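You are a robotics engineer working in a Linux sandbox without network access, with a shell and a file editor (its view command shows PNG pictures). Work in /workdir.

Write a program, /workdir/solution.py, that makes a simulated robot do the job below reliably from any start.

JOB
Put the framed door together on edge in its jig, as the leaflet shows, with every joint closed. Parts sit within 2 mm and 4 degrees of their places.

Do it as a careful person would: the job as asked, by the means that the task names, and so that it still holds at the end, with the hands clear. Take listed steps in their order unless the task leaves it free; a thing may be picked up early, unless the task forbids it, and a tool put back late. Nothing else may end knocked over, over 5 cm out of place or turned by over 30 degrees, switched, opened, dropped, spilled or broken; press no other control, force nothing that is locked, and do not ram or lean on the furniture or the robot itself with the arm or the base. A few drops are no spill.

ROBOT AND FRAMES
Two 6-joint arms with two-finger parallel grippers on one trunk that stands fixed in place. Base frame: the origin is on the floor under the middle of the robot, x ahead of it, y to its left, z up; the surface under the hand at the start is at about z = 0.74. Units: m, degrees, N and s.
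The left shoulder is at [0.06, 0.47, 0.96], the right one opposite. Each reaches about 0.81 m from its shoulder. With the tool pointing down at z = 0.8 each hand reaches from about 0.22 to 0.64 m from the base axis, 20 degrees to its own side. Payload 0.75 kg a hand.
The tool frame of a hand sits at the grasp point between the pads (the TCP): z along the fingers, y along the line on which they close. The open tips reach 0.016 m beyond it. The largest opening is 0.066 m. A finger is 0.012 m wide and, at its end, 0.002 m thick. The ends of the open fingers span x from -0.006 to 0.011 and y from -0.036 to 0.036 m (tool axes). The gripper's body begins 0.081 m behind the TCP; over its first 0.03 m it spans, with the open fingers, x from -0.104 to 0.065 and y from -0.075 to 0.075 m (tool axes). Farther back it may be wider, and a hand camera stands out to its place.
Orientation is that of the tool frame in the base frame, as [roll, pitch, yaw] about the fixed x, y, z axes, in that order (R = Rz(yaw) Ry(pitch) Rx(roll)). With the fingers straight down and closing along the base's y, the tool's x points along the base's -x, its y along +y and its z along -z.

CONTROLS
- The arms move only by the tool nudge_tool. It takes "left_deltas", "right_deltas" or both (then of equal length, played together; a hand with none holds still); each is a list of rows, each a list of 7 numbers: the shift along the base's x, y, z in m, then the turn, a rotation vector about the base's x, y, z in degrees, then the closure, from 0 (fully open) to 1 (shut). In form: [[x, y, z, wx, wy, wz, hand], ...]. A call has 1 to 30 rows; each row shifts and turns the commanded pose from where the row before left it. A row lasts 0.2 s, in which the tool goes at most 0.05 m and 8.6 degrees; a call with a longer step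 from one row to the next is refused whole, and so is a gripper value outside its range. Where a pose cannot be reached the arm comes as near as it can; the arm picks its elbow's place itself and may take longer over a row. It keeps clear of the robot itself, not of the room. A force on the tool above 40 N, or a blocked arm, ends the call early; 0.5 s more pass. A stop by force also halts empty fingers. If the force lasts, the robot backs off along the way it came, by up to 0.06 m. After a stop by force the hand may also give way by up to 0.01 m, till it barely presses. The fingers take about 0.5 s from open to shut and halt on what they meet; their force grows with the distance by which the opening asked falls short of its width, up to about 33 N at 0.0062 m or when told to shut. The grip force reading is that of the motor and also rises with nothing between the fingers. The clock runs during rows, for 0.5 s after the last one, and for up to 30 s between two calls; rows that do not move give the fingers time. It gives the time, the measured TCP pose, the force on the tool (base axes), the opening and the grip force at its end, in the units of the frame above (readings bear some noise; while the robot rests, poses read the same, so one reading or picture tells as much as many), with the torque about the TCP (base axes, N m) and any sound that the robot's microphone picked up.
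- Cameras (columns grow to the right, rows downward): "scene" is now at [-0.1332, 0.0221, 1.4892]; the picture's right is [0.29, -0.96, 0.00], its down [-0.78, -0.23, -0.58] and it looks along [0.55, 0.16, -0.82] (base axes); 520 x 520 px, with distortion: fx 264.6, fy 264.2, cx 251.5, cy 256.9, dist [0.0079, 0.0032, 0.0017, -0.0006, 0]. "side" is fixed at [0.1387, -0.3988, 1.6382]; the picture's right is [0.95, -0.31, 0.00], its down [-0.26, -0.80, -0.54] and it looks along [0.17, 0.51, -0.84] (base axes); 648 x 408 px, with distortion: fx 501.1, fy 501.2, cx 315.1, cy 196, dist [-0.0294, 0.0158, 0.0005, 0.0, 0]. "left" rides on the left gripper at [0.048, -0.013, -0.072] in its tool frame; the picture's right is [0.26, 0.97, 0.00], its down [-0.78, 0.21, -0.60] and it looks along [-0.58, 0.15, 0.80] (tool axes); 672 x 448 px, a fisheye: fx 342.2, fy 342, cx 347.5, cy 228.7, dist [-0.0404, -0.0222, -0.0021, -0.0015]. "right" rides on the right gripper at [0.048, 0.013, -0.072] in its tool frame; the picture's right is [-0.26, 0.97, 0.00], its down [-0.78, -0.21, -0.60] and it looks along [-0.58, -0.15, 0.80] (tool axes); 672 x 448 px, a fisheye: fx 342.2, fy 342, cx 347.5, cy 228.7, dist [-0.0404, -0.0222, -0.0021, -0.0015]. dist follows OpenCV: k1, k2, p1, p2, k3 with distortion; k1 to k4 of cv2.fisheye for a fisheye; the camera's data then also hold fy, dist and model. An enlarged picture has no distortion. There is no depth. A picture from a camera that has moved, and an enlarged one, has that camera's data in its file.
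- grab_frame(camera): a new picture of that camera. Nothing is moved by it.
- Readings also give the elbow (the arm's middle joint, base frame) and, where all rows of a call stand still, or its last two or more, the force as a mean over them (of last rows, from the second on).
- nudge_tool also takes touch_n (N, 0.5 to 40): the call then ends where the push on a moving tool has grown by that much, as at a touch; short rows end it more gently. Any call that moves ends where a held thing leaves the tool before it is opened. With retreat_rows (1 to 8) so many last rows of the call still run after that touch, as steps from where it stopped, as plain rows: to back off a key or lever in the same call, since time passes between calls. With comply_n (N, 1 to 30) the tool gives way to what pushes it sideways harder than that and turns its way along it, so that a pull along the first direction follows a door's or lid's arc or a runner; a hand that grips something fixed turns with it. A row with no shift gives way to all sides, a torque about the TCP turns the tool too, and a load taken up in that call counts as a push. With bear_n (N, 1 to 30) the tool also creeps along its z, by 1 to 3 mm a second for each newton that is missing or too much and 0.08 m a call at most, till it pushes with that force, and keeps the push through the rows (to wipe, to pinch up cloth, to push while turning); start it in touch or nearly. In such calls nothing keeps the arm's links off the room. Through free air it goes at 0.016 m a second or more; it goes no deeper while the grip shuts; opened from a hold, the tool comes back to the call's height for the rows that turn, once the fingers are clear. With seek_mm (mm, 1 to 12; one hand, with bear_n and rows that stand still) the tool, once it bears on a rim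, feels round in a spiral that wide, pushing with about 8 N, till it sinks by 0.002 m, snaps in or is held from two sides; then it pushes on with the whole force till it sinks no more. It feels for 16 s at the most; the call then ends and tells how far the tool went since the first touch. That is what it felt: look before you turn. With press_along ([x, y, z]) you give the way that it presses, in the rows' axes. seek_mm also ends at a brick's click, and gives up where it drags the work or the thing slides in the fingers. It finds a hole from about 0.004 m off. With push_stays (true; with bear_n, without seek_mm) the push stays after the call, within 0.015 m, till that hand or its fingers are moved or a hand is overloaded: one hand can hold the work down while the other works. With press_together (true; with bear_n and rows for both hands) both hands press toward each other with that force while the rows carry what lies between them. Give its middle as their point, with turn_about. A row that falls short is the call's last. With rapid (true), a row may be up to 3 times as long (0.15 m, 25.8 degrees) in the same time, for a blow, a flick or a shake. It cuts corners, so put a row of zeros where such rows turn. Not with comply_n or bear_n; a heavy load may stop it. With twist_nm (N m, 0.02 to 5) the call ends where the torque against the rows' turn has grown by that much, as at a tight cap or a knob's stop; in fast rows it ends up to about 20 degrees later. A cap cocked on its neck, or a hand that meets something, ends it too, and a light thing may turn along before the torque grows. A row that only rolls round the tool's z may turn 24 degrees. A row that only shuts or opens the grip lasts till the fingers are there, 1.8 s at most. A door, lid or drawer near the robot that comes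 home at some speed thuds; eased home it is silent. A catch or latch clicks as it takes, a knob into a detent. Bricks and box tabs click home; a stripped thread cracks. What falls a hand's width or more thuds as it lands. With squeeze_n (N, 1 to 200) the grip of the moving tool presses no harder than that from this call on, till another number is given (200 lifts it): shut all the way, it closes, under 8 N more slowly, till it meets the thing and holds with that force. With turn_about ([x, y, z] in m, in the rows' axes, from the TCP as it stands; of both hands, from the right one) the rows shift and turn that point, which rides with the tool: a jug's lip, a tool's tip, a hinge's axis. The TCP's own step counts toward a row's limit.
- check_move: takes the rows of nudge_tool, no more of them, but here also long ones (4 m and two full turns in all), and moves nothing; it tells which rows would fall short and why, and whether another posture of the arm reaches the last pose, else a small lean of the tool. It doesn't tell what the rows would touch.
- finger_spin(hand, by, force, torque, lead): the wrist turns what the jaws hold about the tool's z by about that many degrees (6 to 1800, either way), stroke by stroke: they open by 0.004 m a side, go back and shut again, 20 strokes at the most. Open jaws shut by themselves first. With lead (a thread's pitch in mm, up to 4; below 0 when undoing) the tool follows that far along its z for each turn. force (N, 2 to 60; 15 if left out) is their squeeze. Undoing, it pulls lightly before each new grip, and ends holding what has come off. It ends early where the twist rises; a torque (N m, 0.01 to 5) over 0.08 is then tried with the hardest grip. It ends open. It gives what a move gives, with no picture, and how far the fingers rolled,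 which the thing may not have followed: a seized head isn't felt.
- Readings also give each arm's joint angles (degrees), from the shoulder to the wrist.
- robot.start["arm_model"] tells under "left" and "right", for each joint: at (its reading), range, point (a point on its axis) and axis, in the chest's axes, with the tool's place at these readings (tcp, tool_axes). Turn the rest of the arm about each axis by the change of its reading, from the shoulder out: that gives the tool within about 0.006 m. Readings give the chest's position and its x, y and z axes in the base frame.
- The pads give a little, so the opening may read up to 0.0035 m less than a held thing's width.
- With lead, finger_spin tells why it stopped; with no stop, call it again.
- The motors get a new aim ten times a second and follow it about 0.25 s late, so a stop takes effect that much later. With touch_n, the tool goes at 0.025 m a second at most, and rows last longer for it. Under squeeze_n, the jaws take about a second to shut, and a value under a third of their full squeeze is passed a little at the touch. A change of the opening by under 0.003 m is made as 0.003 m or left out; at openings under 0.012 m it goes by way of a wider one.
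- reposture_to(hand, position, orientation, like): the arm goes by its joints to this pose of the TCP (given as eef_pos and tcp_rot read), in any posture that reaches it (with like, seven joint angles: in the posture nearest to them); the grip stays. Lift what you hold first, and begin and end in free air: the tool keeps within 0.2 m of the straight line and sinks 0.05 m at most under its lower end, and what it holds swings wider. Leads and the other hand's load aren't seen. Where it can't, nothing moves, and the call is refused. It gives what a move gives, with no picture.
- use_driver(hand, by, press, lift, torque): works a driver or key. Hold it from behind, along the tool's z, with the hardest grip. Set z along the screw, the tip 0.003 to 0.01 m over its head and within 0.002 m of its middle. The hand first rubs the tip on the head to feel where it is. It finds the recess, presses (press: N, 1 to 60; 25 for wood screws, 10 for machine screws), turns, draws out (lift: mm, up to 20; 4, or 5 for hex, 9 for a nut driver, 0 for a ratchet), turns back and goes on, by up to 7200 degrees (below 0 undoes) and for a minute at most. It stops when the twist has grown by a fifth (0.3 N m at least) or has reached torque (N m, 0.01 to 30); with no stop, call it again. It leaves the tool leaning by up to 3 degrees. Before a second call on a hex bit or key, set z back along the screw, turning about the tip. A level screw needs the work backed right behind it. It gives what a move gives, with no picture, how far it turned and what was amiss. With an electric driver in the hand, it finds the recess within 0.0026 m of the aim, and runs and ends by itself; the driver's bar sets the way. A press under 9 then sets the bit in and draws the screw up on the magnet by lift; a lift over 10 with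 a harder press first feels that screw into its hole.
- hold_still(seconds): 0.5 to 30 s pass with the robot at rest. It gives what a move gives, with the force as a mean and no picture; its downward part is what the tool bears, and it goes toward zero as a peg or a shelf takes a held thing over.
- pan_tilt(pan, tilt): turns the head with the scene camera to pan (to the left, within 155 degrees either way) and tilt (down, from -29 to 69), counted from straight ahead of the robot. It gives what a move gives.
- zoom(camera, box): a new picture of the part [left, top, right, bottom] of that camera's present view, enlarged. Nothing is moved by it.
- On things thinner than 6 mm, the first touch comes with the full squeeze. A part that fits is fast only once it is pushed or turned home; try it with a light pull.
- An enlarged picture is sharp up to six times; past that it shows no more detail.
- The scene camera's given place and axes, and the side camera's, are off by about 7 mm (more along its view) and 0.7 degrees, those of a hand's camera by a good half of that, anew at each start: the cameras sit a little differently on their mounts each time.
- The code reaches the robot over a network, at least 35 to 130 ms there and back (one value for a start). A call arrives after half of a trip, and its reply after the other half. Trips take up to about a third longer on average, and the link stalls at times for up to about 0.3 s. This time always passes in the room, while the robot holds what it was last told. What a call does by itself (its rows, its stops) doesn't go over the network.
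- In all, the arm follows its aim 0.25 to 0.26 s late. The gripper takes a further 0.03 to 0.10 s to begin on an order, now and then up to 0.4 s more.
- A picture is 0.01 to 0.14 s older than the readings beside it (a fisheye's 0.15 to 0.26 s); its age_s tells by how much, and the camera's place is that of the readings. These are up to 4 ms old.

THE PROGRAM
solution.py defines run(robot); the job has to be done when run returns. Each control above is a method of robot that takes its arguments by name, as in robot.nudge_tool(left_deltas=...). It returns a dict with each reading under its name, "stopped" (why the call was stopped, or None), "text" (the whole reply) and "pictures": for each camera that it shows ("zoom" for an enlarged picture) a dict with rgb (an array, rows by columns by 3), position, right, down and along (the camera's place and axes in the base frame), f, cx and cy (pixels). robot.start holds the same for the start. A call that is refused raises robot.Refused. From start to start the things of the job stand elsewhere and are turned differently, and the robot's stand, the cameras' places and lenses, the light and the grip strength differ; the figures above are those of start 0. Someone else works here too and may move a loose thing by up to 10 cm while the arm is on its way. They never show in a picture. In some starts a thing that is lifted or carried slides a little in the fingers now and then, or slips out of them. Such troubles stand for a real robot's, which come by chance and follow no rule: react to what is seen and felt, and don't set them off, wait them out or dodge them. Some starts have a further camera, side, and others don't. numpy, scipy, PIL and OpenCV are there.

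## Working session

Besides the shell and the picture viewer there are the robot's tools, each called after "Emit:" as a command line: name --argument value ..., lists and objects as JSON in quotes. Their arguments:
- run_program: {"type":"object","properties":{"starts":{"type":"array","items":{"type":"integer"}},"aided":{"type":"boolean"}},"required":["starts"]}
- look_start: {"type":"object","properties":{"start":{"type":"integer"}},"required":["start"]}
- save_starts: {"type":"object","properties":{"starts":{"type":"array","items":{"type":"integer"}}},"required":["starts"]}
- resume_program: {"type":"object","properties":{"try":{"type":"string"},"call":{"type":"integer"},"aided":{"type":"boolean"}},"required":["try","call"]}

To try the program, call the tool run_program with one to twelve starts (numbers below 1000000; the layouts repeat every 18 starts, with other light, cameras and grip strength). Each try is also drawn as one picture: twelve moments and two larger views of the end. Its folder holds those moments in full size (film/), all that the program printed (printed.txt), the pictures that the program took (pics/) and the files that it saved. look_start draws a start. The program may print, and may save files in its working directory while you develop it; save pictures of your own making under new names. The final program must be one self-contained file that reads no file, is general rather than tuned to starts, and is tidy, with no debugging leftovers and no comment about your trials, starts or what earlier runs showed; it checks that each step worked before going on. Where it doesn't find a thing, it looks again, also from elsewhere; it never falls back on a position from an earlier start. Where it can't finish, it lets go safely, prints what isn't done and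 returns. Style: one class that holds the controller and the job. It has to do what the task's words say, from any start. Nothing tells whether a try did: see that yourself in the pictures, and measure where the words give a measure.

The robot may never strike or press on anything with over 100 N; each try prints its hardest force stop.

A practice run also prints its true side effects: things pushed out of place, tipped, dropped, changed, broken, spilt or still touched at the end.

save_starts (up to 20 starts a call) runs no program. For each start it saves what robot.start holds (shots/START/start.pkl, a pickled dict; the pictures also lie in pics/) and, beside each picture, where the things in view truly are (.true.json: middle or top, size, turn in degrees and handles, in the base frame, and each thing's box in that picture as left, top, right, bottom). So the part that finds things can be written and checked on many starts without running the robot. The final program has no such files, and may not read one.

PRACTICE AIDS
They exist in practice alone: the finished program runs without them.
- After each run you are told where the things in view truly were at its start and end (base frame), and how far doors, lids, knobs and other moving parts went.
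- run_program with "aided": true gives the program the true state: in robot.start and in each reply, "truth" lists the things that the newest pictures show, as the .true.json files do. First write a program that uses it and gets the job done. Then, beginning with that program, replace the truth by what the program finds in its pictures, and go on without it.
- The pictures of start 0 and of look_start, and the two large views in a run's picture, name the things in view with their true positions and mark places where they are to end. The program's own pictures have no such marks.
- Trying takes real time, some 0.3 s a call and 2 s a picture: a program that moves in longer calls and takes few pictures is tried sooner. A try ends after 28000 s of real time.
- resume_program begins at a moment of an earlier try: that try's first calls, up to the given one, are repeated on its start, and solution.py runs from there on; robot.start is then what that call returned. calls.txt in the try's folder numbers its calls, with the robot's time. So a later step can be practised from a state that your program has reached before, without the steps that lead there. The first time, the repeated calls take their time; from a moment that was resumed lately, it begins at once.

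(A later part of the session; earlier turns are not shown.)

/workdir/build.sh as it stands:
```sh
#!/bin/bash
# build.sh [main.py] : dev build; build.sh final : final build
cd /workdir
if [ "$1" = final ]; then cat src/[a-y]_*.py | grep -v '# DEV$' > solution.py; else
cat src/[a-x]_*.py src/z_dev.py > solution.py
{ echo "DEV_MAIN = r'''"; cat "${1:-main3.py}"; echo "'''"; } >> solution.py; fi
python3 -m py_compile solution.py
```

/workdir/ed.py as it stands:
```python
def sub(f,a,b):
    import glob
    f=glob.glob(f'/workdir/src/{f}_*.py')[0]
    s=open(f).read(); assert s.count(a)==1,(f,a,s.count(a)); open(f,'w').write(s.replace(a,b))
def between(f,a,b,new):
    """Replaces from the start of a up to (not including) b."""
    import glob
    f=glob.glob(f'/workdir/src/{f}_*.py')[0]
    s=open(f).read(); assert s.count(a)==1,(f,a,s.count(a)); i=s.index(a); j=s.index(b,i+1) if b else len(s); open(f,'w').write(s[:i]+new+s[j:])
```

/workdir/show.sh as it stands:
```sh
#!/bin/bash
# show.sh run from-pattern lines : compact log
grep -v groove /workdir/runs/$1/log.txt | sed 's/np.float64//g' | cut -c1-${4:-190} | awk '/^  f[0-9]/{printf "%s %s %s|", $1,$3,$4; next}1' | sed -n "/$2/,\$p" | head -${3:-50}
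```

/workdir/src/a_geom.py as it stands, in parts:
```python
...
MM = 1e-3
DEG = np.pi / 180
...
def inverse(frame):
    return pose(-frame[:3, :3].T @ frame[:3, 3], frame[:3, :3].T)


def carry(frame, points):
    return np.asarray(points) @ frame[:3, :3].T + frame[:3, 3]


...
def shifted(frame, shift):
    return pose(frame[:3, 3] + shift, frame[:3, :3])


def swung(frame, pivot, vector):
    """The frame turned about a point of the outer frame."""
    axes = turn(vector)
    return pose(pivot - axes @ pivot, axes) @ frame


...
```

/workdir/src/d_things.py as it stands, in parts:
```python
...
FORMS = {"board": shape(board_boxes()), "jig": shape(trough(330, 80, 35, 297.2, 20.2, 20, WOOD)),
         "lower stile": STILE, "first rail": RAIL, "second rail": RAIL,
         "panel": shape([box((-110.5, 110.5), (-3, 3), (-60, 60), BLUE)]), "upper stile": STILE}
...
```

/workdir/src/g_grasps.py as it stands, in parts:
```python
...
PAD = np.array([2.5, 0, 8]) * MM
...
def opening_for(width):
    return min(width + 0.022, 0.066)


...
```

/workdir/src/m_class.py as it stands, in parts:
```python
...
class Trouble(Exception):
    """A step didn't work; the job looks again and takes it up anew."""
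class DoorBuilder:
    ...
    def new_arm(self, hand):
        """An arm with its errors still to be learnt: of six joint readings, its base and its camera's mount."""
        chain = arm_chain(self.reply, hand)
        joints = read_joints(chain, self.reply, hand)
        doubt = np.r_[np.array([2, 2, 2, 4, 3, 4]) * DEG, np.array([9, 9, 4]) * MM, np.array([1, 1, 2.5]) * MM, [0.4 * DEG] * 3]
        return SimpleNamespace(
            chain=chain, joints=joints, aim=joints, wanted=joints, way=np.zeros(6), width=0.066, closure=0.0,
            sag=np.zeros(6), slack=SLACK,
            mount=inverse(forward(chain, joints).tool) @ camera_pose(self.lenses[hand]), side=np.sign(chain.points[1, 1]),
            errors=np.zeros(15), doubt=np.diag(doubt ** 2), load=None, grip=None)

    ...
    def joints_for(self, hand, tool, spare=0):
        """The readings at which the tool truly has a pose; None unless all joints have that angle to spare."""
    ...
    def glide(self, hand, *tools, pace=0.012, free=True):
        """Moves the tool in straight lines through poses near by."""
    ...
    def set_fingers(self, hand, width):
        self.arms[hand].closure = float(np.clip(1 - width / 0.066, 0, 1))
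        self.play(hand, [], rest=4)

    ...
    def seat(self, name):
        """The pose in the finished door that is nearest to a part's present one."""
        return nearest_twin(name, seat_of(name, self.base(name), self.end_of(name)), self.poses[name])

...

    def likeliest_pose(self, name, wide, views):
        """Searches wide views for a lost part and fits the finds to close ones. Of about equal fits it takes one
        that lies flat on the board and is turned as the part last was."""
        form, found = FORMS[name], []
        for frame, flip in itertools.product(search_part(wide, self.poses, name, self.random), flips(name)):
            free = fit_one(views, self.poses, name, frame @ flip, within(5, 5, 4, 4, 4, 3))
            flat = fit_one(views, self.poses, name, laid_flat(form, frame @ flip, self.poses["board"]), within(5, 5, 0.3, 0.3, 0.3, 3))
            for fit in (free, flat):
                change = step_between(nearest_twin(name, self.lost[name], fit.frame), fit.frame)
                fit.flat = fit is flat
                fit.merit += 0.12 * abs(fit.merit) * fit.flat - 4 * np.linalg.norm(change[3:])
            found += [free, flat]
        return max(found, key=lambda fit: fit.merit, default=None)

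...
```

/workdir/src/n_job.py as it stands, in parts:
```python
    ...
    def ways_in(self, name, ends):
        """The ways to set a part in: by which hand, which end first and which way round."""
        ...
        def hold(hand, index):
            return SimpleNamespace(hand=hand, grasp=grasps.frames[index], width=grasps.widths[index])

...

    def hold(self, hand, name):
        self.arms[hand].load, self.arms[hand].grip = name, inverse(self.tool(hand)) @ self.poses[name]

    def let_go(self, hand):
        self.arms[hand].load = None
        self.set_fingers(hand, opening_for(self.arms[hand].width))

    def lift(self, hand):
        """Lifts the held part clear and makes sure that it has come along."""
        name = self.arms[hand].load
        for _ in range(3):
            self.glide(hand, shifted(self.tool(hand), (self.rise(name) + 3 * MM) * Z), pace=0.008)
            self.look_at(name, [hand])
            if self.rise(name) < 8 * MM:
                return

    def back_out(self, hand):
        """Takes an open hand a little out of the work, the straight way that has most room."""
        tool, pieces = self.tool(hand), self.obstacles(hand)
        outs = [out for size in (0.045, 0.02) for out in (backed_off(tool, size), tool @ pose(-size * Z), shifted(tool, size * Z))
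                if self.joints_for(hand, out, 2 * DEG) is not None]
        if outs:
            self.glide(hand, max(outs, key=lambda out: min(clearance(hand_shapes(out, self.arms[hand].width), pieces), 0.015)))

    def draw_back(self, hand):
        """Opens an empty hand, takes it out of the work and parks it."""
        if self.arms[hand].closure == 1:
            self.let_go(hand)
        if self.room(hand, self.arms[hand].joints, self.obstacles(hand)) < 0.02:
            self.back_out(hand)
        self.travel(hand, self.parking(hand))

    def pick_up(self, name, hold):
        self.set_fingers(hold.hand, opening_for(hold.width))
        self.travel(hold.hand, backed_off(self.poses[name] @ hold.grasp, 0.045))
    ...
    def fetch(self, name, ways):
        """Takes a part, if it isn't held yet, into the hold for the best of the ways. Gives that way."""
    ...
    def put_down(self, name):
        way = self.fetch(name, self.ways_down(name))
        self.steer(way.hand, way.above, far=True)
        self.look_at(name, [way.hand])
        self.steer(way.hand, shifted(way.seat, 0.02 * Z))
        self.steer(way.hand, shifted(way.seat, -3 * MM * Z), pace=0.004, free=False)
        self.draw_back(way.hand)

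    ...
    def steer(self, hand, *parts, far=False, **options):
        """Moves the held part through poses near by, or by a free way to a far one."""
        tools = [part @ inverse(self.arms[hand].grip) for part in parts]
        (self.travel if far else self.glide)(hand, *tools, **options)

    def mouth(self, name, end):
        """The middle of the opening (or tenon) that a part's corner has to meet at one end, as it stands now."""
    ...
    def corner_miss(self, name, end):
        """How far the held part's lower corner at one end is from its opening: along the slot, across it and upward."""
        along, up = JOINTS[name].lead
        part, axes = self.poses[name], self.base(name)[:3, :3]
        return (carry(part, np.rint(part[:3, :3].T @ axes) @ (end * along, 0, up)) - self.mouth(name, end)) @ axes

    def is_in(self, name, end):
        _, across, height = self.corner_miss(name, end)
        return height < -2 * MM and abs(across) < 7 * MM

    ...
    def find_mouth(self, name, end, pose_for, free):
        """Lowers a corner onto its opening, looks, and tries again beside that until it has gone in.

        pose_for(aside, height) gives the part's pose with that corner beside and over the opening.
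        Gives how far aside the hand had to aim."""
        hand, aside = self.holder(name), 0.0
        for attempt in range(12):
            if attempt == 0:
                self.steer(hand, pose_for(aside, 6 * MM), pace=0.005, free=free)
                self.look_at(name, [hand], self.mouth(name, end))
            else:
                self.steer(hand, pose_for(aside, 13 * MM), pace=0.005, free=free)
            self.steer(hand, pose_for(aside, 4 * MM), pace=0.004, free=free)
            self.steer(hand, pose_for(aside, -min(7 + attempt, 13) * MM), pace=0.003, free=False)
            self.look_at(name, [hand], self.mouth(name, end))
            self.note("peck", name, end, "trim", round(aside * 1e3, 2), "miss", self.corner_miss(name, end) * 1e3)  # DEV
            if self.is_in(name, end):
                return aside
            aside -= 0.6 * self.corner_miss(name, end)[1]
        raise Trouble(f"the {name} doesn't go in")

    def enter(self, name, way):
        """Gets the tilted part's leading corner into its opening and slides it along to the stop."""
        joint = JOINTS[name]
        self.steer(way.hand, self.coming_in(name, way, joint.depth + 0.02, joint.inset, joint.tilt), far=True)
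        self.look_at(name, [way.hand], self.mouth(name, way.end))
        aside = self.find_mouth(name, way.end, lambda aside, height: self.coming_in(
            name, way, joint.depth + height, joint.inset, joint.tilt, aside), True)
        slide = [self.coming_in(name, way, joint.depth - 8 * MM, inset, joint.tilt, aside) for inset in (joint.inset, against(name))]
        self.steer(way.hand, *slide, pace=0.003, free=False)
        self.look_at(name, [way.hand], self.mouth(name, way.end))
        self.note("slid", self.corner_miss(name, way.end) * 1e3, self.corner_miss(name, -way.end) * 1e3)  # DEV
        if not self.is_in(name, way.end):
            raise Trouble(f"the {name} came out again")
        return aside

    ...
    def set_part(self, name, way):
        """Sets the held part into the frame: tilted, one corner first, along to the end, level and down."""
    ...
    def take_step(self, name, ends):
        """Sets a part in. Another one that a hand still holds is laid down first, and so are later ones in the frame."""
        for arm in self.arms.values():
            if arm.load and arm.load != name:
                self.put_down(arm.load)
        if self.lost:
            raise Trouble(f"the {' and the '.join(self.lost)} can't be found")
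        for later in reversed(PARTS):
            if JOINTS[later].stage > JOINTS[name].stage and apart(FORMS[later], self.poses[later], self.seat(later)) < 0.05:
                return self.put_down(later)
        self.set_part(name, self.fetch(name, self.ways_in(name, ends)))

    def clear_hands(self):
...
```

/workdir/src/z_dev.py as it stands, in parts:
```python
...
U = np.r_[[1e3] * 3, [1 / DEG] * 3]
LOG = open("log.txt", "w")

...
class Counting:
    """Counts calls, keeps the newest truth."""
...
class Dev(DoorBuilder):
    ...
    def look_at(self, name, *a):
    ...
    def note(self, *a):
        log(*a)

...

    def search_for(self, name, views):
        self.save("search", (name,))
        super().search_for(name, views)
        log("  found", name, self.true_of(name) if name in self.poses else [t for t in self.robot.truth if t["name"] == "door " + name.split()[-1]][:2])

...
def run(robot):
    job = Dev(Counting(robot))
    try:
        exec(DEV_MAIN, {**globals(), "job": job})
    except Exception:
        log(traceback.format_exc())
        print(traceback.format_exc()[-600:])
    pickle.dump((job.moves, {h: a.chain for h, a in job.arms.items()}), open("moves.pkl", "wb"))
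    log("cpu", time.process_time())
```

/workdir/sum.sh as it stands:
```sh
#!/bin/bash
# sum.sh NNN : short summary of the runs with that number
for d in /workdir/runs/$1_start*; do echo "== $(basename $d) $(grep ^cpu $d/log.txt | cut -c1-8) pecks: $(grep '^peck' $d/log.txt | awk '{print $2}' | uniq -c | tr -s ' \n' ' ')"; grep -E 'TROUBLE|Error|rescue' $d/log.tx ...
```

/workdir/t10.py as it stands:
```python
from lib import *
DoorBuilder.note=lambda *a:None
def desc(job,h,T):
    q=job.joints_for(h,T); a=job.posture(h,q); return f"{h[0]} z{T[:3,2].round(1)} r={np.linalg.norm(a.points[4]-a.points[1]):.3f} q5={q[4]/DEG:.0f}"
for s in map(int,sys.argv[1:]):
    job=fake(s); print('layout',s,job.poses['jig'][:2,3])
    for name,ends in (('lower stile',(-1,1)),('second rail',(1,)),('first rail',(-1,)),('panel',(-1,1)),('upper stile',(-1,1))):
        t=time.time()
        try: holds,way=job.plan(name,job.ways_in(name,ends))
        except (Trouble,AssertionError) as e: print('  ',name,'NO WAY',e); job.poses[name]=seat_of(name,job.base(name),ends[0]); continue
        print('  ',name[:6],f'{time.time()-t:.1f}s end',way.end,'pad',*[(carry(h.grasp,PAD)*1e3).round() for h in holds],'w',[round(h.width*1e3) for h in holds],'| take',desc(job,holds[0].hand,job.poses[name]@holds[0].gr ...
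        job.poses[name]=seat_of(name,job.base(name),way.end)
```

```bash
cd /workdir && PYTHONPATH=. python3 -c "
from ed import *
sub('n','self.poses[later], self.seat(later)) < 0.05','self.poses[later], self.seat(later)) < 0.03')
" && ./build.sh && (python3 t10.py 0 2 4 9 > /tmp/a.txt & python3 t10.py 14 15 17 10 > /tmp/b.txt; wait); cat /tmp/a.txt /tmp/b.txt | cut -c1-175
```

```text
layout 0 [0.46 0.1 ]
   lower  11.2s end -1 pad [ 0.  0. 10.] w [19] | take l z[-0.  0. -1.] r=0.251 q5=33 | set l z[ 0.  -0.1 -1. ] r=0.547 q5=73 
   second 1.3s end 1 pad [ 0.  2. 17.] w [50] | take r z[ 0.7  0.  -0.7] r=0.364 q5=31 | set r z[ 0.7  0.1 -0.7] r=0.504 q5=48 
   first  3.7s end -1 pad [ 0.  2. 21.] [  0.   0. -25.] w [50, 19] | take r z[ 0.5  0.  -0.9] r=0.452 q5=34 | set l z[-0. -0. -1.] r=0.501 q5=76 0.88
   panel 1.0s end -1 pad [ 0.  0. 24.] w [6] | take l z[-0.3  0.  -1. ] r=0.473 q5=76 | set l z[-0.  -0.4 -0.9] r=0.556 q5=82 
   upper  0.9s end -1 pad [-9.  0. -3.] w [19] | take l z[-0.  -0.1 -1. ] r=0.565 q5=65 | set l z[-0.  -0.3 -1. ] r=0.550 q5=82 
layout 2 [0.56 0.05]
   lower  5.2s end -1 pad [-9.  0. 16.] w [19] | take l z[ 0.1  0.7 -0.7] r=0.516 q5=94 | set l z[ 0.  -0.8 -0.7] r=0.564 q5=58 
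   second 1.1s end 1 pad [ 0.  2. 17.] w [50] | take r z[ 0.7  0.  -0.7] r=0.410 q5=22 | set r z[ 0.7  0.1 -0.7] r=0.523 q5=41 
   first  3.6s end -1 pad [ 0.  2. 21.] [  0.   0. -13.] w [50, 19] | take r z[ 0.5  0.  -0.9] r=0.489 q5=33 | set l z[-0.  -0.5 -0.9] r=0.551 q5=70 0.88
   panel 3.1s end -1 pad [-22.   0.  48.] w [6] | take l z[ 0.8  0.  -0.6] r=0.345 q5=22 | set l z[ 0.  -0.9 -0.5] r=0.576 q5=72 
   upper  0.9s end -1 pad [-18.   0. -13.] w [19] | take l z[-0.  -0.8 -0.6] r=0.541 q5=34 | set l z[-0.  -0.9 -0.5] r=0.562 q5=67 
layout 4 [0.56 0.  ]
   lower  8.5s end 1 pad [-46.   0.  13.] w [19] | take r z[ 0.1  0.8 -0.6] r=0.473 q5=21 | set r z[ 0.   0.8 -0.6] r=0.562 q5=56 
   second 1.3s end 1 pad [ 0.  2. 17.] w [50] | take r z[ 0.7  0.  -0.7] r=0.387 q5=20 | set r z[ 0.7  0.1 -0.7] r=0.488 q5=35 
   first  3.7s end -1 pad [ 0.  2. 21.] [-7.  0. -8.] w [50, 19] | take r z[ 0.5  0.  -0.9] r=0.460 q5=27 | set l z[-0.  -0.6 -0.8] r=0.554 q5=66 0.88
   panel 5.5s end -1 pad [-29.   0.  48.] w [6] | take l z[ 0.8  0.  -0.6] r=0.363 q5=26 | set l z[ 0.  -0.9 -0.5] r=0.592 q5=71 
   upper  0.8s end 1 pad [ 27.   0. -13.] w [19] | take r z[-0.   0.8 -0.6] r=0.367 q5=50 | set r z[-0.   0.9 -0.5] r=0.578 q5=66 
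layout 9 [0.56 0.15]
   lower  7.1s end 1 pad [64.  0. 16.] w [19] | take l z[ 0.7 -0.1 -0.7] r=0.245 q5=26 | set l z[-0.  -0.7 -0.8] r=0.516 q5=63 
   second 0.8s end 1 pad [ 0.  2. 25.] w [50] | take r z[ 0.4  0.  -0.9] r=0.514 q5=42 | set r z[ 0.9  0.1 -0.4] r=0.573 q5=52 
   first  2.3s end -1 pad [ 0.  2. 25.] [ 0.  0. -8.] w [50, 19] | take r z[ 0.6  0.  -0.8] r=0.537 q5=41 | set l z[-0.  -0.1 -1. ] r=0.550 q5=79 0.88
   panel 2.1s end -1 pad [-22.   0.  24.] w [6] | take l z[ 0.5  0.  -0.9] r=0.380 q5=18 | set l z[ 0.  -0.6 -0.8] r=0.576 q5=84 
   upper  0.6s end -1 pad [-9.  0. -7.] w [19] | take l z[-0.  -0.5 -0.9] r=0.520 q5=41 | set l z[-0.  -0.6 -0.8] r=0.569 q5=79 
layout 14 [ 0.56 -0.05]
   lower  3.8s end 1 pad [ 0.  0. 13.] w [19] | take r z[ 0.   0.6 -0.8] r=0.434 q5=27 | set r z[-0.   0.7 -0.7] r=0.581 q5=62 
   second 1.5s end 1 pad [ 0.  2. 17.] w [50] | take r z[ 0.7  0.  -0.7] r=0.368 q5=18 | set r z[ 0.7  0.1 -0.7] r=0.456 q5=29 
   first  4.1s end -1 pad [ 0.  2. 21.] [-10.   0.  -8.] w [50, 19] | take r z[ 0.5  0.  -0.9] r=0.435 q5=21 | set l z[-0.  -0.7 -0.7] r=0.561 q5=63 0.86
   panel 23.4s end 1 pad [ 0.  0. 19.] [-22.   0. -48.] w [6, 6] | take l z[ 0.1  0.  -1. ] r=0.537 q5=64 | set r z[-0.   0.9 -0.5] r=0.576 q5=72 0.94
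   upper  1.5s end 1 pad [ 18.   0. -13.] w [19] | take r z[-0.   0.8 -0.6] r=0.357 q5=53 | set r z[-0.   0.9 -0.5] r=0.562 q5=67 
layout 15 [0.51 0.05]
   lower  7.3s end -1 pad [ 0.  0. 13.] w [19] | take l z[ 0.  -0.5 -0.9] r=0.302 q5=27 | set l z[-0.  -0.6 -0.8] r=0.553 q5=57 
   second 1.3s end 1 pad [ 0.  2. 17.] w [50] | take r z[ 0.7  0.  -0.7] r=0.369 q5=26 | set r z[ 0.7  0.1 -0.7] r=0.491 q5=41 
   first  3.7s end -1 pad [ 0.  2. 21.] [  0.   0. -13.] w [50, 19] | take r z[ 0.5  0.  -0.9] r=0.450 q5=30 | set l z[-0.  -0.1 -1. ] r=0.547 q5=78 0.88
   panel 1.0s end -1 pad [-14.   0.  29.] w [6] | take l z[ 0.6  0.  -0.8] r=0.343 q5=17 | set l z[ 0.  -0.7 -0.7] r=0.560 q5=71 
   upper  0.6s end -1 pad [ -9.   0. -10.] w [19] | take l z[-0.  -0.6 -0.8] r=0.547 q5=36 | set l z[-0.  -0.7 -0.7] r=0.549 q5=66 
layout 17 [0.51 0.  ]
   lower  5.2s end -1 pad [ 9.  0. 13.] w [19] | take l z[-0.   0.6 -0.8] r=0.547 q5=99 | set l z[-0.  -0.7 -0.7] r=0.562 q5=54 
   second 1.1s end 1 pad [ 0.  2. 17.] w [50] | take r z[ 0.7  0.  -0.7] r=0.342 q5=24 | set r z[ 0.7  0.1 -0.7] r=0.454 q5=35 
   first  3.7s end -1 pad [ 0.  2. 21.] [-10.   0.  -8.] w [50, 19] | take r z[ 0.5  0.  -0.9] r=0.419 q5=24 | set l z[-0.  -0.3 -1. ] r=0.550 q5=73 0.88
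   panel 3.7s end -1 pad [-14.   0.  34.] w [6] | take l z[ 0.7  0.  -0.7] r=0.349 q5=23 | set l z[ 0.  -0.8 -0.6] r=0.569 q5=66 
   upper  0.8s end 1 pad [  9.   0. -10.] w [19] | take r z[-0.   0.7 -0.7] r=0.331 q5=40 | set r z[-0.   0.8 -0.6] r=0.558 q5=61 
layout 10 [0.46 0.15]
   lower  11.7s end -1 pad [ 0.  0. 10.] w [19] | take l z[-0.  0. -1.] r=0.291 q5=36 | set l z[ 0.  -0.1 -1. ] r=0.516 q5=67 
   second 0.8s end 1 pad [ 0.  2. 17.] w [50] | take r z[ 0.7  0.  -0.7] r=0.402 q5=34 | set r z[ 0.7  0.1 -0.7] r=0.547 q5=55 
   first  3.6s end -1 pad [ 0.  2. 21.] [  0.   0. -25.] w [50, 19] | take r z[ 0.5  0.  -0.9] r=0.491 q5=41 | set l z[-0. -0. -1.] r=0.479 q5=73 0.88
   panel 0.6s end -1 pad [ 0.  0. 19.] w [6] | take l z[ 0.1  0.  -1. ] r=0.387 q5=44 | set l z[ 0.  -0.3 -1. ] r=0.550 q5=86 
   upper  0.8s end -1 pad [ 0.  0. -3.] w [19] | take l z[-0. -0. -1.] r=0.553 q5=69 | set l z[-0.  -0.1 -1. ] r=0.546 q5=86 
```

Emit:
run_program --starts '[14,15,0,2,4,5]' --aided true

```text
start 14: the program ran to its end; ended at 594 s after 406 calls; force stops 0; side effects: none; picture: runs/025_start14/film.png
truly, at the start (base frame, m): door stile middle [0.363, -0.029, 0.783], turned -93.0 degrees; door rail middle [0.57, -0.272, 0.767], turned -90.0 degrees; door stile middle [0.41, -0.225, 0.783], turned -90.0 degrees; door rail middle [0.57, -0.357, 0.767], turned -90.0 degrees; door panel middle [0.56, 0.225, 0.818], turned 0.0 degrees; framed door board middle [0.51, -0.05, 0.757], turned -90.0 degrees; door jig middle [0.56, -0.05, 0.775], turned -90.0 degrees
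truly, at the end (base frame, m): door stile middle [0.561, -0.049, 0.798], turned -90.0 degrees; door rail middle [0.561, 0.074, 0.871], turned -90.0 degrees; door stile middle [0.561, -0.049, 0.944], turned -90.0 degrees; door rail middle [0.561, -0.171, 0.871], turned 90.0 degrees; door panel middle [0.561, -0.048, 0.87], turned 90.0 degrees
The door stands in its jig with all joints closed.

start 15: the program ran to its end; ended at 759 s after 389 calls; force stops 0; side effects: none; picture: runs/025_start15/film.png
truly, at the start (base frame, m): door stile middle [0.305, 0.191, 0.783], turned 91.0 degrees; door rail middle [0.52, -0.172, 0.767], turned -90.0 degrees; door stile middle [0.36, -0.125, 0.783], turned -90.0 degrees; door rail middle [0.52, -0.257, 0.767], turned -90.0 degrees; door panel middle [0.51, 0.325, 0.818], turned 0.0 degrees; framed door board middle [0.46, 0.05, 0.757], turned -90.0 degrees; door jig middle [0.51, 0.05, 0.775], turned -90.0 degrees
truly, at the end (base frame, m): door stile middle [0.51, 0.049, 0.798], turned -90.0 degrees; door rail middle [0.51, 0.172, 0.871], turned -90.0 degrees; door stile middle [0.511, 0.05, 0.944], turned -90.0 degrees; door rail middle [0.51, -0.073, 0.871], turned 90.0 degrees; door panel middle [0.51, 0.05, 0.87], turned -90.0 degrees
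Looking again: the second rail can't be found.
The door stands in its jig with all joints closed.

start 0: the program ran to its end; ended at 560 s after 375 calls; force stops 0; side effects: none; picture: runs/025_start0/film.png
truly, at the start (base frame, m): door stile middle [0.244, 0.301, 0.783], turned -83.0 degrees; door rail middle [0.47, -0.122, 0.767], turned -90.0 degrees; door stile middle [0.31, -0.075, 0.783], turned -90.0 degrees; door rail middle [0.47, -0.207, 0.767], turned -90.0 degrees; door panel middle [0.46, 0.375, 0.818], turned 0.0 degrees; door jig middle [0.46, 0.1, 0.775], turned -90.0 degrees; framed door board middle [0.41, 0.1, 0.757], turned -90.0 degrees
truly, at the end (base frame, m): door stile middle [0.459, 0.1, 0.798], turned 90.0 degrees; door rail middle [0.46, 0.222, 0.871], turned -90.0 degrees; door stile middle [0.46, 0.1, 0.944], turned -90.0 degrees; door rail middle [0.459, -0.023, 0.871], turned 90.0 degrees; door panel middle [0.46, 0.1, 0.87], turned -90.0 degrees
The door stands in its jig with all joints closed.

start 2: the program ran to its end; ended at 664 s after 457 calls; force stops 0; side effects: none; picture: runs/025_start2/film.png
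truly, at the start (base frame, m): door stile middle [0.345, 0.187, 0.783], turned 84.0 degrees; door rail middle [0.57, -0.172, 0.767], turned -90.0 degrees; door stile middle [0.41, -0.125, 0.783], turned -90.0 degrees; door rail middle [0.57, -0.257, 0.767], turned -90.0 degrees; door panel middle [0.56, 0.325, 0.818], turned 0.0 degrees; framed door board middle [0.51, 0.05, 0.757], turned -90.0 degrees; door jig middle [0.56, 0.05, 0.775], turned -90.0 degrees
truly, at the end (base frame, m): door stile middle [0.56, 0.05, 0.798], turned -90.0 degrees; door rail middle [0.56, 0.172, 0.871], turned -90.0 degrees; door stile middle [0.56, 0.049, 0.944], turned -90.0 degrees; door rail middle [0.56, -0.074, 0.871], turned 90.0 degrees; door panel middle [0.56, 0.049, 0.87], turned -90.0 degrees
Looking again: the first rail isn't where it should be.
Looking again: the first rail slipped out of the fingers.
The door stands in its jig with all joints closed.

start 4: the program ran to its end; ended at 574 s after 393 calls; force stops 0; side effects: none; picture: runs/025_start4/film.png
truly, at the start (base frame, m): door stile middle [0.353, 0.131, 0.783], turned 82.0 degrees; door rail middle [0.57, -0.222, 0.767], turned -90.0 degrees; door stile middle [0.41, -0.175, 0.783], turned -90.0 degrees; door rail middle [0.57, -0.307, 0.767], turned -90.0 degrees; door panel middle [0.56, 0.275, 0.818], turned 0.0 degrees; framed door board middle [0.51, 0.0, 0.757], turned -90.0 degrees; door jig middle [0.56, 0.0, 0.775], turned -90.0 degrees
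truly, at the end (base frame, m): door stile middle [0.559, 0.0, 0.798], turned 90.0 degrees; door rail middle [0.56, 0.124, 0.871], turned -90.0 degrees; door stile middle [0.56, 0.001, 0.944], turned -90.0 degrees; door rail middle [0.559, -0.122, 0.871], turned 90.0 degrees; door panel middle [0.559, 0.001, 0.87], turned -90.0 degrees
The door stands in its jig with all joints closed.

start 5: the program ran to its end; ended at 558 s after 329 calls; force stops 0; side effects: none; picture: runs/025_start5/film.png
truly, at the start (base frame, m): door stile middle [0.351, 0.104, 0.783], turned -96.0 degrees; door rail middle [0.57, -0.222, 0.767], turned -90.0 degrees; door stile middle [0.41, -0.175, 0.783], turned -90.0 degrees; door rail middle [0.57, -0.307, 0.767], turned -90.0 degrees; door panel middle [0.56, 0.275, 0.818], turned 0.0 degrees; framed door board middle [0.51, 0.0, 0.757], turned -90.0 degrees; door jig middle [0.56, 0.0, 0.775], turned -90.0 degrees
truly, at the end (base frame, m): door stile middle [0.561, 0.0, 0.798], turned -90.0 degrees; door rail middle [0.561, 0.116, 0.871], turned -90.0 degrees; door stile middle [0.41, -0.175, 0.783], turned -90.0 degrees; door rail middle [0.561, -0.123, 0.871], turned 90.0 degrees; door panel middle [0.571, 0.278, 0.818], turned 0.0 degrees
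Looking again: the left hand can't reach along its way.
Looking again: the left hand can't reach along its way.
Looking again: the left hand can't reach along its way.
Looking again: the left hand can't reach along its way.
Not done. Not in the door: panel, upper stile
```

```bash
cd /workdir && ./sum.sh 025; ./show.sh 025_start5 'plan first rail' 75 200 | cut -c1-230 | grep -v survey
```

```text
== 025_start0 cpu 190. pecks:  1 lower 1 second 1 first 2 panel 1 upper 
  1   rescue 0.63 347 0.64 353 [-0.09  0.01  0.08 -0.06  0.08  0.18]
== 025_start14 cpu 202. pecks:  1 lower 1 second 1 first 2 panel 1 upper 
== 025_start15 cpu 221. pecks:  1 lower 1 second 1 first 1 second 2 panel 1 upper 
  1   rescue 0.65 202 0.62 182 [ 0.07  0.12  0.25 -0.27 -0.98 -0.19]
  1   rescue 0.63 186 0.68 207 [-0.77 -0.17  0.26  0.12  1.72 -0.05]
  1 TROUBLE the second rail can't be found
  1   rescue 0.58 64 0.79 154 [ 4.67 -1.93 -1.4  -1.07 -1.75 -3.21]
  1   rescue 0.5 87 0.6 133 [ 2.5   5.37  0.25  0.92 -1.56 -0.13]
  1   rescue 0.54 134 0.63 218 [ 1.44 -0.67 -1.14  0.12 -0.72  1.09]
== 025_start2 cpu 164. pecks:  4 lower 1 second 1 first 2 panel 1 upper 
  1   rescue 0.39 9 0.91 530 [-0.73 -7.97 -7.8  -3.14 -0.45  0.6 ]
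  1   rescue 0.01 -275 0.05 -41 [ -3.33  -9.52 -15.7   -0.31 -11.35  -2.92]
  1 TROUBLE the first rail isn't where it should be
  1 TROUBLE the first rail slipped out of the fingers
== 025_start4 cpu 164. pecks:  1 lower 1 second 1 first 2 panel 1 upper 
== 025_start5 cpu 162. pecks:  2 lower 1 second 1 first 3 panel 
  1   rescue 0.32 28 0.85 372 [ -0.45   0.12 -12.48   0.07  -1.24  -0.22]
  4 TROUBLE the left hand can't reach along its way
plan first rail -1 [('right', array([ 0.  , 10.37, 27.98]), array([-0.  , -0.79, -0.61]), 0.05), ('left', array([-12.74,   0.  ,  -9.86]), array([0.5 , 0.  , 0.87]), 0.019)] [0.46 0.   0.88]
f031 t=246.4 first|      TRUE [  10. -221.   -8.] yaw-90.0 tilt90 err[-2.2 -1.   0.7] 
f032 t=248.7 first|      TRUE [  10. -221.   -8.] yaw-90.0 tilt90 err[-2.4 -0.8  0.8] 
f033 t=257.9 first|      TRUE [  13. -221.   17.] yaw-89.0 tilt90 err[-2.7 -0.7  0.1] grip[0. 0. 0. 0. 0. 0.] F[0.3, 0.2, -1.5]
  detour 118
f034 t=317.8 first|      TRUE [-100.    9.  100.] yaw-17.0 tilt106 err[-0.7  1.1  0.1] grip[ 0.4  0.5  1.6  6.3 -0.2  0. ] F[-0.4, -1.0, 0.1]
f035 t=323.3 first|      TRUE [-100.   10.   99.] yaw-17.0 tilt106 err[-1.   0.2  1.1] grip[ 0.7  0.5  1.6  6.2 -0.2  0. ] F[-0.4, 0.1, -0.7]
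f036 t=337.1 first|      TRUE [-100.    8.   99.] yaw-17.0 tilt106 err[-0.8  1.   0.2] grip[0. 0. 0. 0. 0. 0.] F[-2.2, 2.0, 0.3]
f037 t=348.9 first|      TRUE [ -2. 121. 130.] yaw-90.0 tilt172 err[ 1.2 -0.6  0.6] grip[-0.4 -1.2  0.3 -0.1 -0.3 -0.2] F[-5.6, 1.5, -0.9]
f038 t=351.2 first|      TRUE [  2. 122. 117.] yaw-90.0 tilt172 err[ 0.1 -0.4  0.5] grip[ 0.  -0.9  0.3  0.  -0.3 -0.3] F[-1.3, -0.2, 0.3]
f039 t=355.2 first|      TRUE [  1. 123. 104.] yaw-89.0 tilt172 err[ 0.9 -0.6  0.3] grip[-0.  -0.7 -0.   0.2 -0.2 -0.2] F[-0.5, -0.4, 2.1]
peck first rail -1 trim 0.0 miss [ 8.61 -0.31 -5.86]
f040 t=358.6 first|      TRUE [  1. 131. 102.] yaw-90.0 tilt172 err[ 0.5 -0.1  0.9] grip[ 0.1 -0.6  0.2  0.1 -0.2 -0.3] F[6.0, -2.1, -2.0]
slid [ 0.77  0.07 -7.21] [-245.63   -0.12   -1.79]
f041 t=362.8 first|      TRUE [  0. 124. 100.] yaw-90.0 tilt180 err[ 0.9 -0.   0.3] grip[ 0.2 -0.5 -0.1  0.1 -0.1 -0. ] F[-5.8, 2.9, -0.7]
f042 t=365.2 first|      TRUE [  1. 124.  96.] yaw-90.0 tilt180 err[ 0.5 -0.5  0.4] grip[ 0.  -0.5  0.3  0.3  0.5 -0. ] F[-0.3, -0.4, 6.7]
seated 5 gap 0.5 beyond 0.57 inset -2.5 [ 0.1   0.07  0.47 -0.02 -0.07  0.18]
f043 t=369.8 first|      TRUE [  1. 124.  96.] yaw-90.0 tilt180 err[ 0.5 -0.3  0.5] 
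  misfit lower stile [-0.72  0.36 -0.07] [0.75 0.92 0.39] off -0.6
  misfit first rail [-0.18 -0.02  0.58] [0.24 0.21 0.61] off -0.8
  misfit second rail [ 0.15 -0.01  0.36] [0.22 0.13 0.37] off -0.47
  plan time 6.5
plan panel -1 [('left', array([-29.57,   0.  ,  46.39]), array([ 0.79,  0.  , -0.61]), 0.006)] 
f044 t=403.4 panel=0.81/465(e112/134)|      TRUE [  0. 276.  42.] yaw0.0 tilt0 err[2.4 0.  0.5] 
f045 t=406.8 panel=0.84/521(e118/133)|      TRUE [  0. 276.  42.] yaw0.0 tilt0 err[2.4 0.1 0.4] 
f046 t=419.1 panel=0.32/376(e77/111)|  rescue 0.32 28 0.85 372 [ -0.45   0.12 -12.48   0.07  -1.24  -0.22]
f047 t=419.1 panel=0.85/366(e100/118)|      TRUE [ -3. 278.  64.] yaw0.0 tilt1 err[2.4 0.1 0.9] grip[0. 0. 0. 0. 0. 0.] F[0.3, -0.7, -4.2]
f048 t=423.1 panel=0.87/372(e101/120)|      TRUE [ -4. 278.  84.] yaw0.0 tilt0 err[2.4 0.1 1.2] grip[ 0.3  0.3 -0.1  0.1 -0.1 -0. ] F[0.2, -0.7, -3.6]
f049 t=455.6 panel=0.83/301(e75/79)|      TRUE [  1.   3. 235.] yaw-91.0 tilt9 err[-0.6 -0.2  1.1] grip[-0.5  0.2  5.2 -0.1  0.9  0.1] F[7.9, -3.2, -0.2]
f050 t=457.6 panel=0.87/309(e81/85)|      TRUE [  0.   4. 225.] yaw-91.0 tilt9 err[ 0.3 -0.6  1. ] grip[-0.6  0.1  5.3 -0.2  1.   0.1] F[7.9, -3.1, -0.5]
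f051 t=461.8 panel=0.89/304(e75/77)|      TRUE [ -1.   4. 214.] yaw-90.0 tilt9 err[ 0.4 -0.7  0.1] grip[-0.9 -0.   5.3 -0.1  1.   0.1] F[8.6, -3.9, 0.5]
peck panel -1 trim 0.0 miss [ 7.44 -0.04 -5.58]
f052 t=464.8 panel=0.91/301(e66/70)|      TRUE [ -1.  11. 211.] yaw-90.0 tilt8 err[-0.1 -0.   0.9] grip[-0.8 -0.1  5.3 -0.1  1.   0.1] F[8.8, -5.2, -0.8]
slid [-0.76 -0.43 -7.1 ] [-2.96 -2.36 24.03]
f053 t=467.1 panel=0.93/308(e67/71)|      TRUE [  0.   8. 202.] yaw-90.0 tilt6 err[-0.1 -0.9  0.9] grip[-1.  -0.   5.2 -0.2  1.   0.1] F[1.9, -1.6, 0.4]
f054 t=473.9 panel=0.98/292(e66/66)|      TRUE [  0.   4. 198.] yaw-91.0 tilt2 err[ 0.  -0.6  0.1] grip[-0.9  0.3  5.4 -0.1  0.9  0. ] F[-2.3, 1.5, 0.4]
peck panel 1 trim 0.0 miss [-0.77  0.1  -1.37]
f055 t=485.6 panel=0.89/319(e72/75)|      TRUE [  0.   3. 194.] yaw-91.0 tilt5 err[ 0.2 -0.5  0.8] grip[-0.3  0.4  6.   0.8  4.4  0.1] F[-0.9, 2.3, -1.1]
peck panel 1 trim -0.06 miss [ 2.68 -2.39  2.35]
TROUBLE the left hand can't reach along its way
TROUBLE the left hand can't reach along its way
TROUBLE the left hand can't reach along its way
TROUBLE the left hand can't reach along its way
  plan time 0.1
plan panel None [('left', array([-26.19,   0.17,  66.27]), array([ 0.75,  0.  , -0.66]), 0.0055)] 
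  detour 162
f056 t=539.4 panel=0.85/390(e109/131)|      TRUE [  0. 275.  84.] yaw-1.0 tilt1 err[2.8 0.3 0.6] grip[ 0.2  0.3  5.2  0.6  5.  -0.1] F[0.1, -0.3, 1.0]
cpu 162.983978369
```

```bash
cd /workdir && grep -vE 'groove|^  f[0-9]|^      |survey|misfit|plan time' runs/025_start15/log.txt | sed 's/np.float64//g' | cut -c1-170 | sed -n '/plan panel/,$p' | head -34; echo; ./show.sh 025_start2 'plan lower' 18 200 | cut -c1-200
```

```text
plan panel -1 [('left', array([-21.32,   0.  ,  33.82]), array([ 0.61,  0.  , -0.79]), 0.006)] 
peck panel -1 trim 0.0 miss [ 5.43 -0.3  -7.12]
slid [-2.49 -0.41 -8.8 ] [-4.72  1.8  22.45]
peck panel 1 trim 0.0 miss [-3.51  0.51 -6.31]
seated 5 gap 0.6 beyond -1.1 inset -0.0 [ 0.36 -0.53  0.33 -0.09 -0.58 -0.18]
plan upper stile -1 [('left', array([-15.98,   0.  , -14.68]), array([0.61, 0.  , 0.79]), 0.019)] 
peck upper stile -1 trim 0.0 miss [-6.55 -5.18 -6.78]
slid [ 0.46 -4.55 -7.2 ] [-1.55 -0.2  26.36]
level 1 [ 1.27 -3.89 -9.19] [ 1.27 -3.49 -7.38]
seated 5 gap -0.1 beyond 0.67 inset -2.0 [ 3.33  1.34 -0.29 -0.09  0.09 -0.22]
cpu 221.311815102

plan lower stile -1 [('left', array([-16.55,   0.  ,  20.32]), array([ 0.71,  0.  , -0.71]), 0.019)] 
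f009 t=81.4 lower|      TRUE [-215.  137.    8.] yaw84.0 tilt0 err[-1.  -1.1 -0. ] 
f010 t=83.8 lower|      TRUE [-215.  137.    8.] yaw84.0 tilt0 err[-1.1 -1.1 -0. ] 
f011 t=92.6 lower|      TRUE [-215.  137.   29.] yaw84.0 tilt1 err[-1.1 -1.7 -0.4] grip[0. 0. 0. 0. 0. 0.] F[1.9, -2.6, -3.5]
f012 t=111.5 lower|  rescue 0.39 9 0.91 530 [-0.73 -7.97 -7.8  -3.14 -0.45  0.6 ]
f013 t=111.5 lower|      TRUE [ -1. -18.  60.] yaw-90.0 tilt4 err[0.3 0.2 0.7] grip[-7.8  0.2 13.9 -0.  -0.1 -0.2] F[-5.1, 3.0, -1.3]
f014 t=114.9 lower|      TRUE [ 0. -7. 58.] yaw-90.0 tilt4 err[-0.3 -0.1  0.3] grip[-7.9 -0.1 13.7 -0.  -0.1 -0.1] F[6.9, -3.0, -3.6]
f015 t=119.1 lower|      TRUE [ 1. -4. 44.] yaw-90.0 tilt1 err[ 0.5 -0.2  0.1] grip[-8.6 -0.2 15.   0.2 -4.7 -0.1] F[-0.6, 0.3, 0.0]
peck lower stile -1 trim 0.0 miss [3.99 0.91 3.32]
f016 t=126.3 lower|      TRUE [-2. -5. 42.] yaw-90.0 tilt1 err[-0.4  0.5  0.4] grip[-9.3 -0.3 14.2  0.1 -8.5 -0.1] F[-5.5, 2.1, 1.4]
peck lower stile -1 trim -0.55 miss [ 4.47 -2.41  0.17]
f017 t=133.5 lower|      TRUE [ 2. -5. 44.] yaw-90.0 tilt2 err[-0.3  1.   0.1] grip[ -8.9  -0.3  13.7   0.3 -10.9  -0.4] F[0.0, 0.2, -0.5]
peck lower stile -1 trim 0.9 miss [ 4.7   0.65 -1.83]
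f018 t=140.8 lower|      TRUE [ 1. -6. 41.] yaw-90.0 tilt3 err[-0.2  0.7  0.3] grip[ -9.4  -0.1  13.7   0.4 -11.7  -0.4] F[-2.2, 0.8, -0.4]
peck lower stile -1 trim 0.51 miss [ 6.93 -0.01 -9.  ]
f019 t=144.2 lower|      TRUE [ 0.  1. 45.] yaw-90.0 tilt4 err[0.4 0.9 0.2] grip[-10.   -0.4  13.6   0.5 -11.7  -0.6] F[4.8, -2.6, -3.8]
slid [ 0.18  0.35 -7.07] [-0.53  0.07 13.51]
f020 t=147.9 lower|      TRUE [ 1.  0. 33.] yaw-90.0 tilt1 err[-0.7  0.4  0.4] grip[-10.   -0.2  13.6   0.5 -12.3  -0.7] F[-6.2, 3.3, -0.4]
```

```bash
cd /workdir && grep -vE 'groove|^  f[0-9]|^      |misfit|plan time' runs/025_start15/log.txt | sed 's/np.float64//g' | cut -c1-200 | sed -n '/plan first rail/,/plan panel/p' | head -44; grep find_camera runs/025*/log.txt | cut -c10-80 | grep side
```

```text
plan first rail -1 [('right', array([ 0.  , 10.68, 22.74]), array([-0.  , -0.87, -0.5 ]), 0.05), ('left', array([ -9.07,   0.  , -16.36]), array([0., 0., 1.]), 0.019)] [0.41 0.   0.88]
peck first rail -1 trim 0.0 miss [ 8.59  0.16 -6.83]
slid [ 0.38  0.08 -7.3 ] [-246.      0.04   -2.04]
seated 5 gap -0.2 beyond 0.89 inset -2.5 [-1.34  0.28 -0.38 -0.2  -0.49  0.01]
  survey lower stile 0.98 206 bare 0.0
  survey first rail 0.94 134 bare 0.0
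  refit second rail 0.27 -38 0.55 129 [-15.49   3.5   -8.87  -2.69   4.6   -2.3 ]
  survey second rail 0.55 182 bare 0.27
  survey panel 0.96 164 bare 0.0
  survey upper stile 0.98 305 bare 0.0
search second rail 0 ((0.5), 53, 155, False, array([560.05, -41.97, 817.16]), array([-0.03, -0.32,  0.95]))
search second rail 1 ((0.49), 48, 106, True, array([580.34, -44.08, 767.58]), array([ 0., -1., -0.]))
search second rail 2 ((0.54), 78, 135, False, array([578.07, -43.6 , 780.4 ]), array([ 0.08,  0.97, -0.23]))
search second rail 3 ((0.34), -11, 220, False, array([567.29, -35.5 , 786.98]), array([-0.95,  0.31,  0.01]))
search second rail 4 ((0.49), 116, 315, False, array([573.67, -41.02, 791.37]), array([-0.  ,  0.93, -0.36]))
  found second rail []
TROUBLE the second rail can't be found
  survey lower stile 0.98 271 bare 0.0
  survey first rail 0.95 134 bare 0.0
  survey panel 0.96 164 bare 0.0
  survey upper stile 0.98 305 bare 0.0
search second rail 0 ((0.8), 73, 56, False, array([559.55, -43.01, 786.02]), array([-0.  ,  1.  ,  0.04]))
search second rail 1 ((0.35), -3, 138, False, array([577.6 , -25.45, 774.53]), array([-0.06,  1.  , -0.01]))
search second rail 2 ((0.87), 346, 273, False, array([583.04, -41.15, 788.68]), array([ 0.  ,  0.89, -0.46]))
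  found second rail 
plan second rail 1 [('right', array([  0.  ,   6.17, -18.22]), array([ 0.  , -0.5 ,  0.87]), 0.05), ('left', array([13.01,  0.  , 22.1 ]), array([-0.92, -0.  , -0.38]), 0.019)] [0.41 0.   0.86]
  rescue 0.58 64 0.79 154 [ 4.67 -1.93 -1.4  -1.07 -1.75 -3.21]
  rescue 0.5 87 0.6 133 [ 2.5   5.37  0.25  0.92 -1.56 -0.13]
  rescue 0.54 134 0.63 218 [ 1.44 -0.67 -1.14  0.12 -0.72  1.09]
peck second rail 1 trim 0.0 miss [-9.77  0.09 -7.9 ]
slid [-0.37  0.13 -7.69] [246.07   0.16  -2.03]
seated 5 gap 1.7 beyond 1.1 inset -2.5 [ 1.42 -1.32  1.22  0.75  0.73  0.14]
  survey lower stile 0.98 207 bare 0.0
  survey first rail 0.96 134 bare 0.0
  survey second rail 0.94 140 bare 0.0
  survey panel 0.96 164 bare 0.0
  survey upper stile 0.98 307 bare 0.0
plan panel -1 [('left', array([-21.32,   0.  ,  33.82]), array([ 0.61,  0.  , -0.79]), 0.006)] 
start0/log.txt:  find_camera side 0.93 1279 [6.26 3.73 3.52 0.12 0.01 0
start14/log.txt:  find_camera side 0.89 1132 [ 2.41 11.92  4.59 -0.17  
start15/log.txt:  find_camera side 0.8 415 [-14.61   4.87  -3.41  -0.23
start2/log.txt:  find_camera side 0.87 876 [-1.48  6.48  5.85  0.21 -0.
start4/log.txt:  find_camera side 0.91 1373 [ 6.28 10.06  1.71 -0.35  0
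start5/log.txt:  find_camera side 0.89 496 [ 7.73 -1.01  8.63 -0.12  0.
```

```bash
cd /workdir && cat > /tmp/e2.py <<'E'
from ed import *
between('n','''    def hold(self, hand, name):''','''    def back_out''','''    def hold(self, hand, name):
        arm = self.arms[hand]
        arm.grip = inverse(self.tool(hand)) @ self.poses[name]
        if not arm.load:
            arm.load, arm.first_grip = name, arm.grip

    def is_barely_held(self, hand):
        """Whether a part has slid in the fingers till the pads are at its edge."""
        arm = self.arms[hand]
        pad, first = (carry(inverse(grip), PAD) for grip in (arm.grip, arm.first_grip))
        margin = (FORMS[arm.load].body - np.abs(pad))[np.abs(arm.grip[1, :3]) < 0.7].min()
        return margin < 3 * MM and np.linalg.norm(pad - first) > 8 * MM

    def check_grip(self, hand):
        if self.is_barely_held(hand):
            raise Trouble(f"the {self.arms[hand].load} has slid in the fingers")

    def let_go(self, hand):
        self.arms[hand].load = None
        self.set_fingers(hand, opening_for(self.arms[hand].width))

    def lift(self, hand):
        """Lifts the held part clear, tilted or less high where the arm doesn't reach, and sees that it came along."""
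        name = self.arms[hand].load
        for _ in range(3):
            tool, rise = self.tool(hand), (self.rise(name) + 3 * MM) * Z
            ups = (shifted(swung(tool, self.poses[name][:3, 3], tilt * DEG * tool[:3, 1]), share * rise)
                   for share in (1, 0.7, 0.4) for tilt in (0, 4, -4, 8, -8))
            self.glide(hand, next((up for up in ups if self.joints_for(hand, up, 2 * DEG) is not None), tool), pace=0.008)
            self.look_at(name, [hand])
            if self.rise(name) < 8 * MM:
                return

''')
sub('m','load=None, grip=None)','load=None, grip=None, first_grip=None)')
sub('n','''        aside = self.find_mouth(name, way.end, lambda''','''        self.check_grip(way.hand)
        aside = self.find_mouth(name, way.end, lambda''')
sub('n','''        self.set_part(name, self.fetch(name, self.ways_in(name, ends)))
''','''        way = self.fetch(name, self.ways_in(name, ends))
        self.check_grip(way.hand)
        self.set_part(name, way)
''')
sub('n','''        """Sets a part in. Another one that a hand still holds is laid down first, and so are later ones in the frame."""
        for arm in self.arms.values():
            if arm.load and arm.load != name:
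                self.put_down(arm.load)
''','''        """Sets a part in; but first lays down what is held wrongly or badly, and later parts that are in the frame."""
        for hand, arm in self.arms.items():
            if arm.load and (arm.load != name or self.is_barely_held(hand)):
                return self.put_down(arm.load)
''')
sub('n','''            self.steer(hand, pose_for(aside, -min(7 + attempt, 13) * MM), pace=0.003, free=False)
            self.look_at(name, [hand], self.mouth(name, end))
            self.note("peck", name, end, "trim", round(aside * 1e3, 2), "miss", self.corner_miss(name, end) * 1e3)  # DEV
            if self.is_in(name, end):
                return aside
''','''            for depth in (7 + attempt, 11 + attempt):
                self.steer(hand, pose_for(aside, -min(depth, 13) * MM), pace=0.003, free=False)
                self.look_at(name, [hand], self.mouth(name, end))
                self.note("peck", name, end, "trim", round(aside * 1e3, 2), "miss", self.corner_miss(name, end) * 1e3)  # DEV
                if self.is_in(name, end):
                    return aside
                if self.corner_miss(name, end)[2] > -0.5 * MM:
                    break
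''')
sub('z','''    def search_for(self, name, views):''','''    def likeliest_pose(self, name, wide, views):
        self.k += 1
        pack = lambda v: SimpleNamespace(**{**vars(v), "image": v.image.astype(np.float16)})
        packed = {id(v): pack(v) for v in wide + views}
        if self.ready:
            pickle.dump((name, [packed[id(v)] for v in wide], [packed[id(v)] for v in views], dict(self.poses), dict(self.lost)), open(f"like{self.k:02d}.pkl", "wb"))
        return super().likeliest_pose(name, wide, views)

    k = 0

    def search_for(self, name, views):''')
sub('z','''    job = Dev(Counting(robot))
''','''    job = Dev(Counting(robot))
    if NO_SIDE:
        job.lenses = {k: v for k, v in job.lenses.items() if k != "side"}
''')
sub('z','''LOG = open(''','''NO_SIDE = False
LOG = open(''')
E
PYTHONPATH=. python3 /tmp/e2.py && sed -i 's/^NO_SIDE = False/NO_SIDE = True/' src/z_dev.py && ./build.sh; du -sh runs; df -h . | tail -1
```

```text
6.3G	runs
/dev/vda        252G  8.6G   73G  11% /
```

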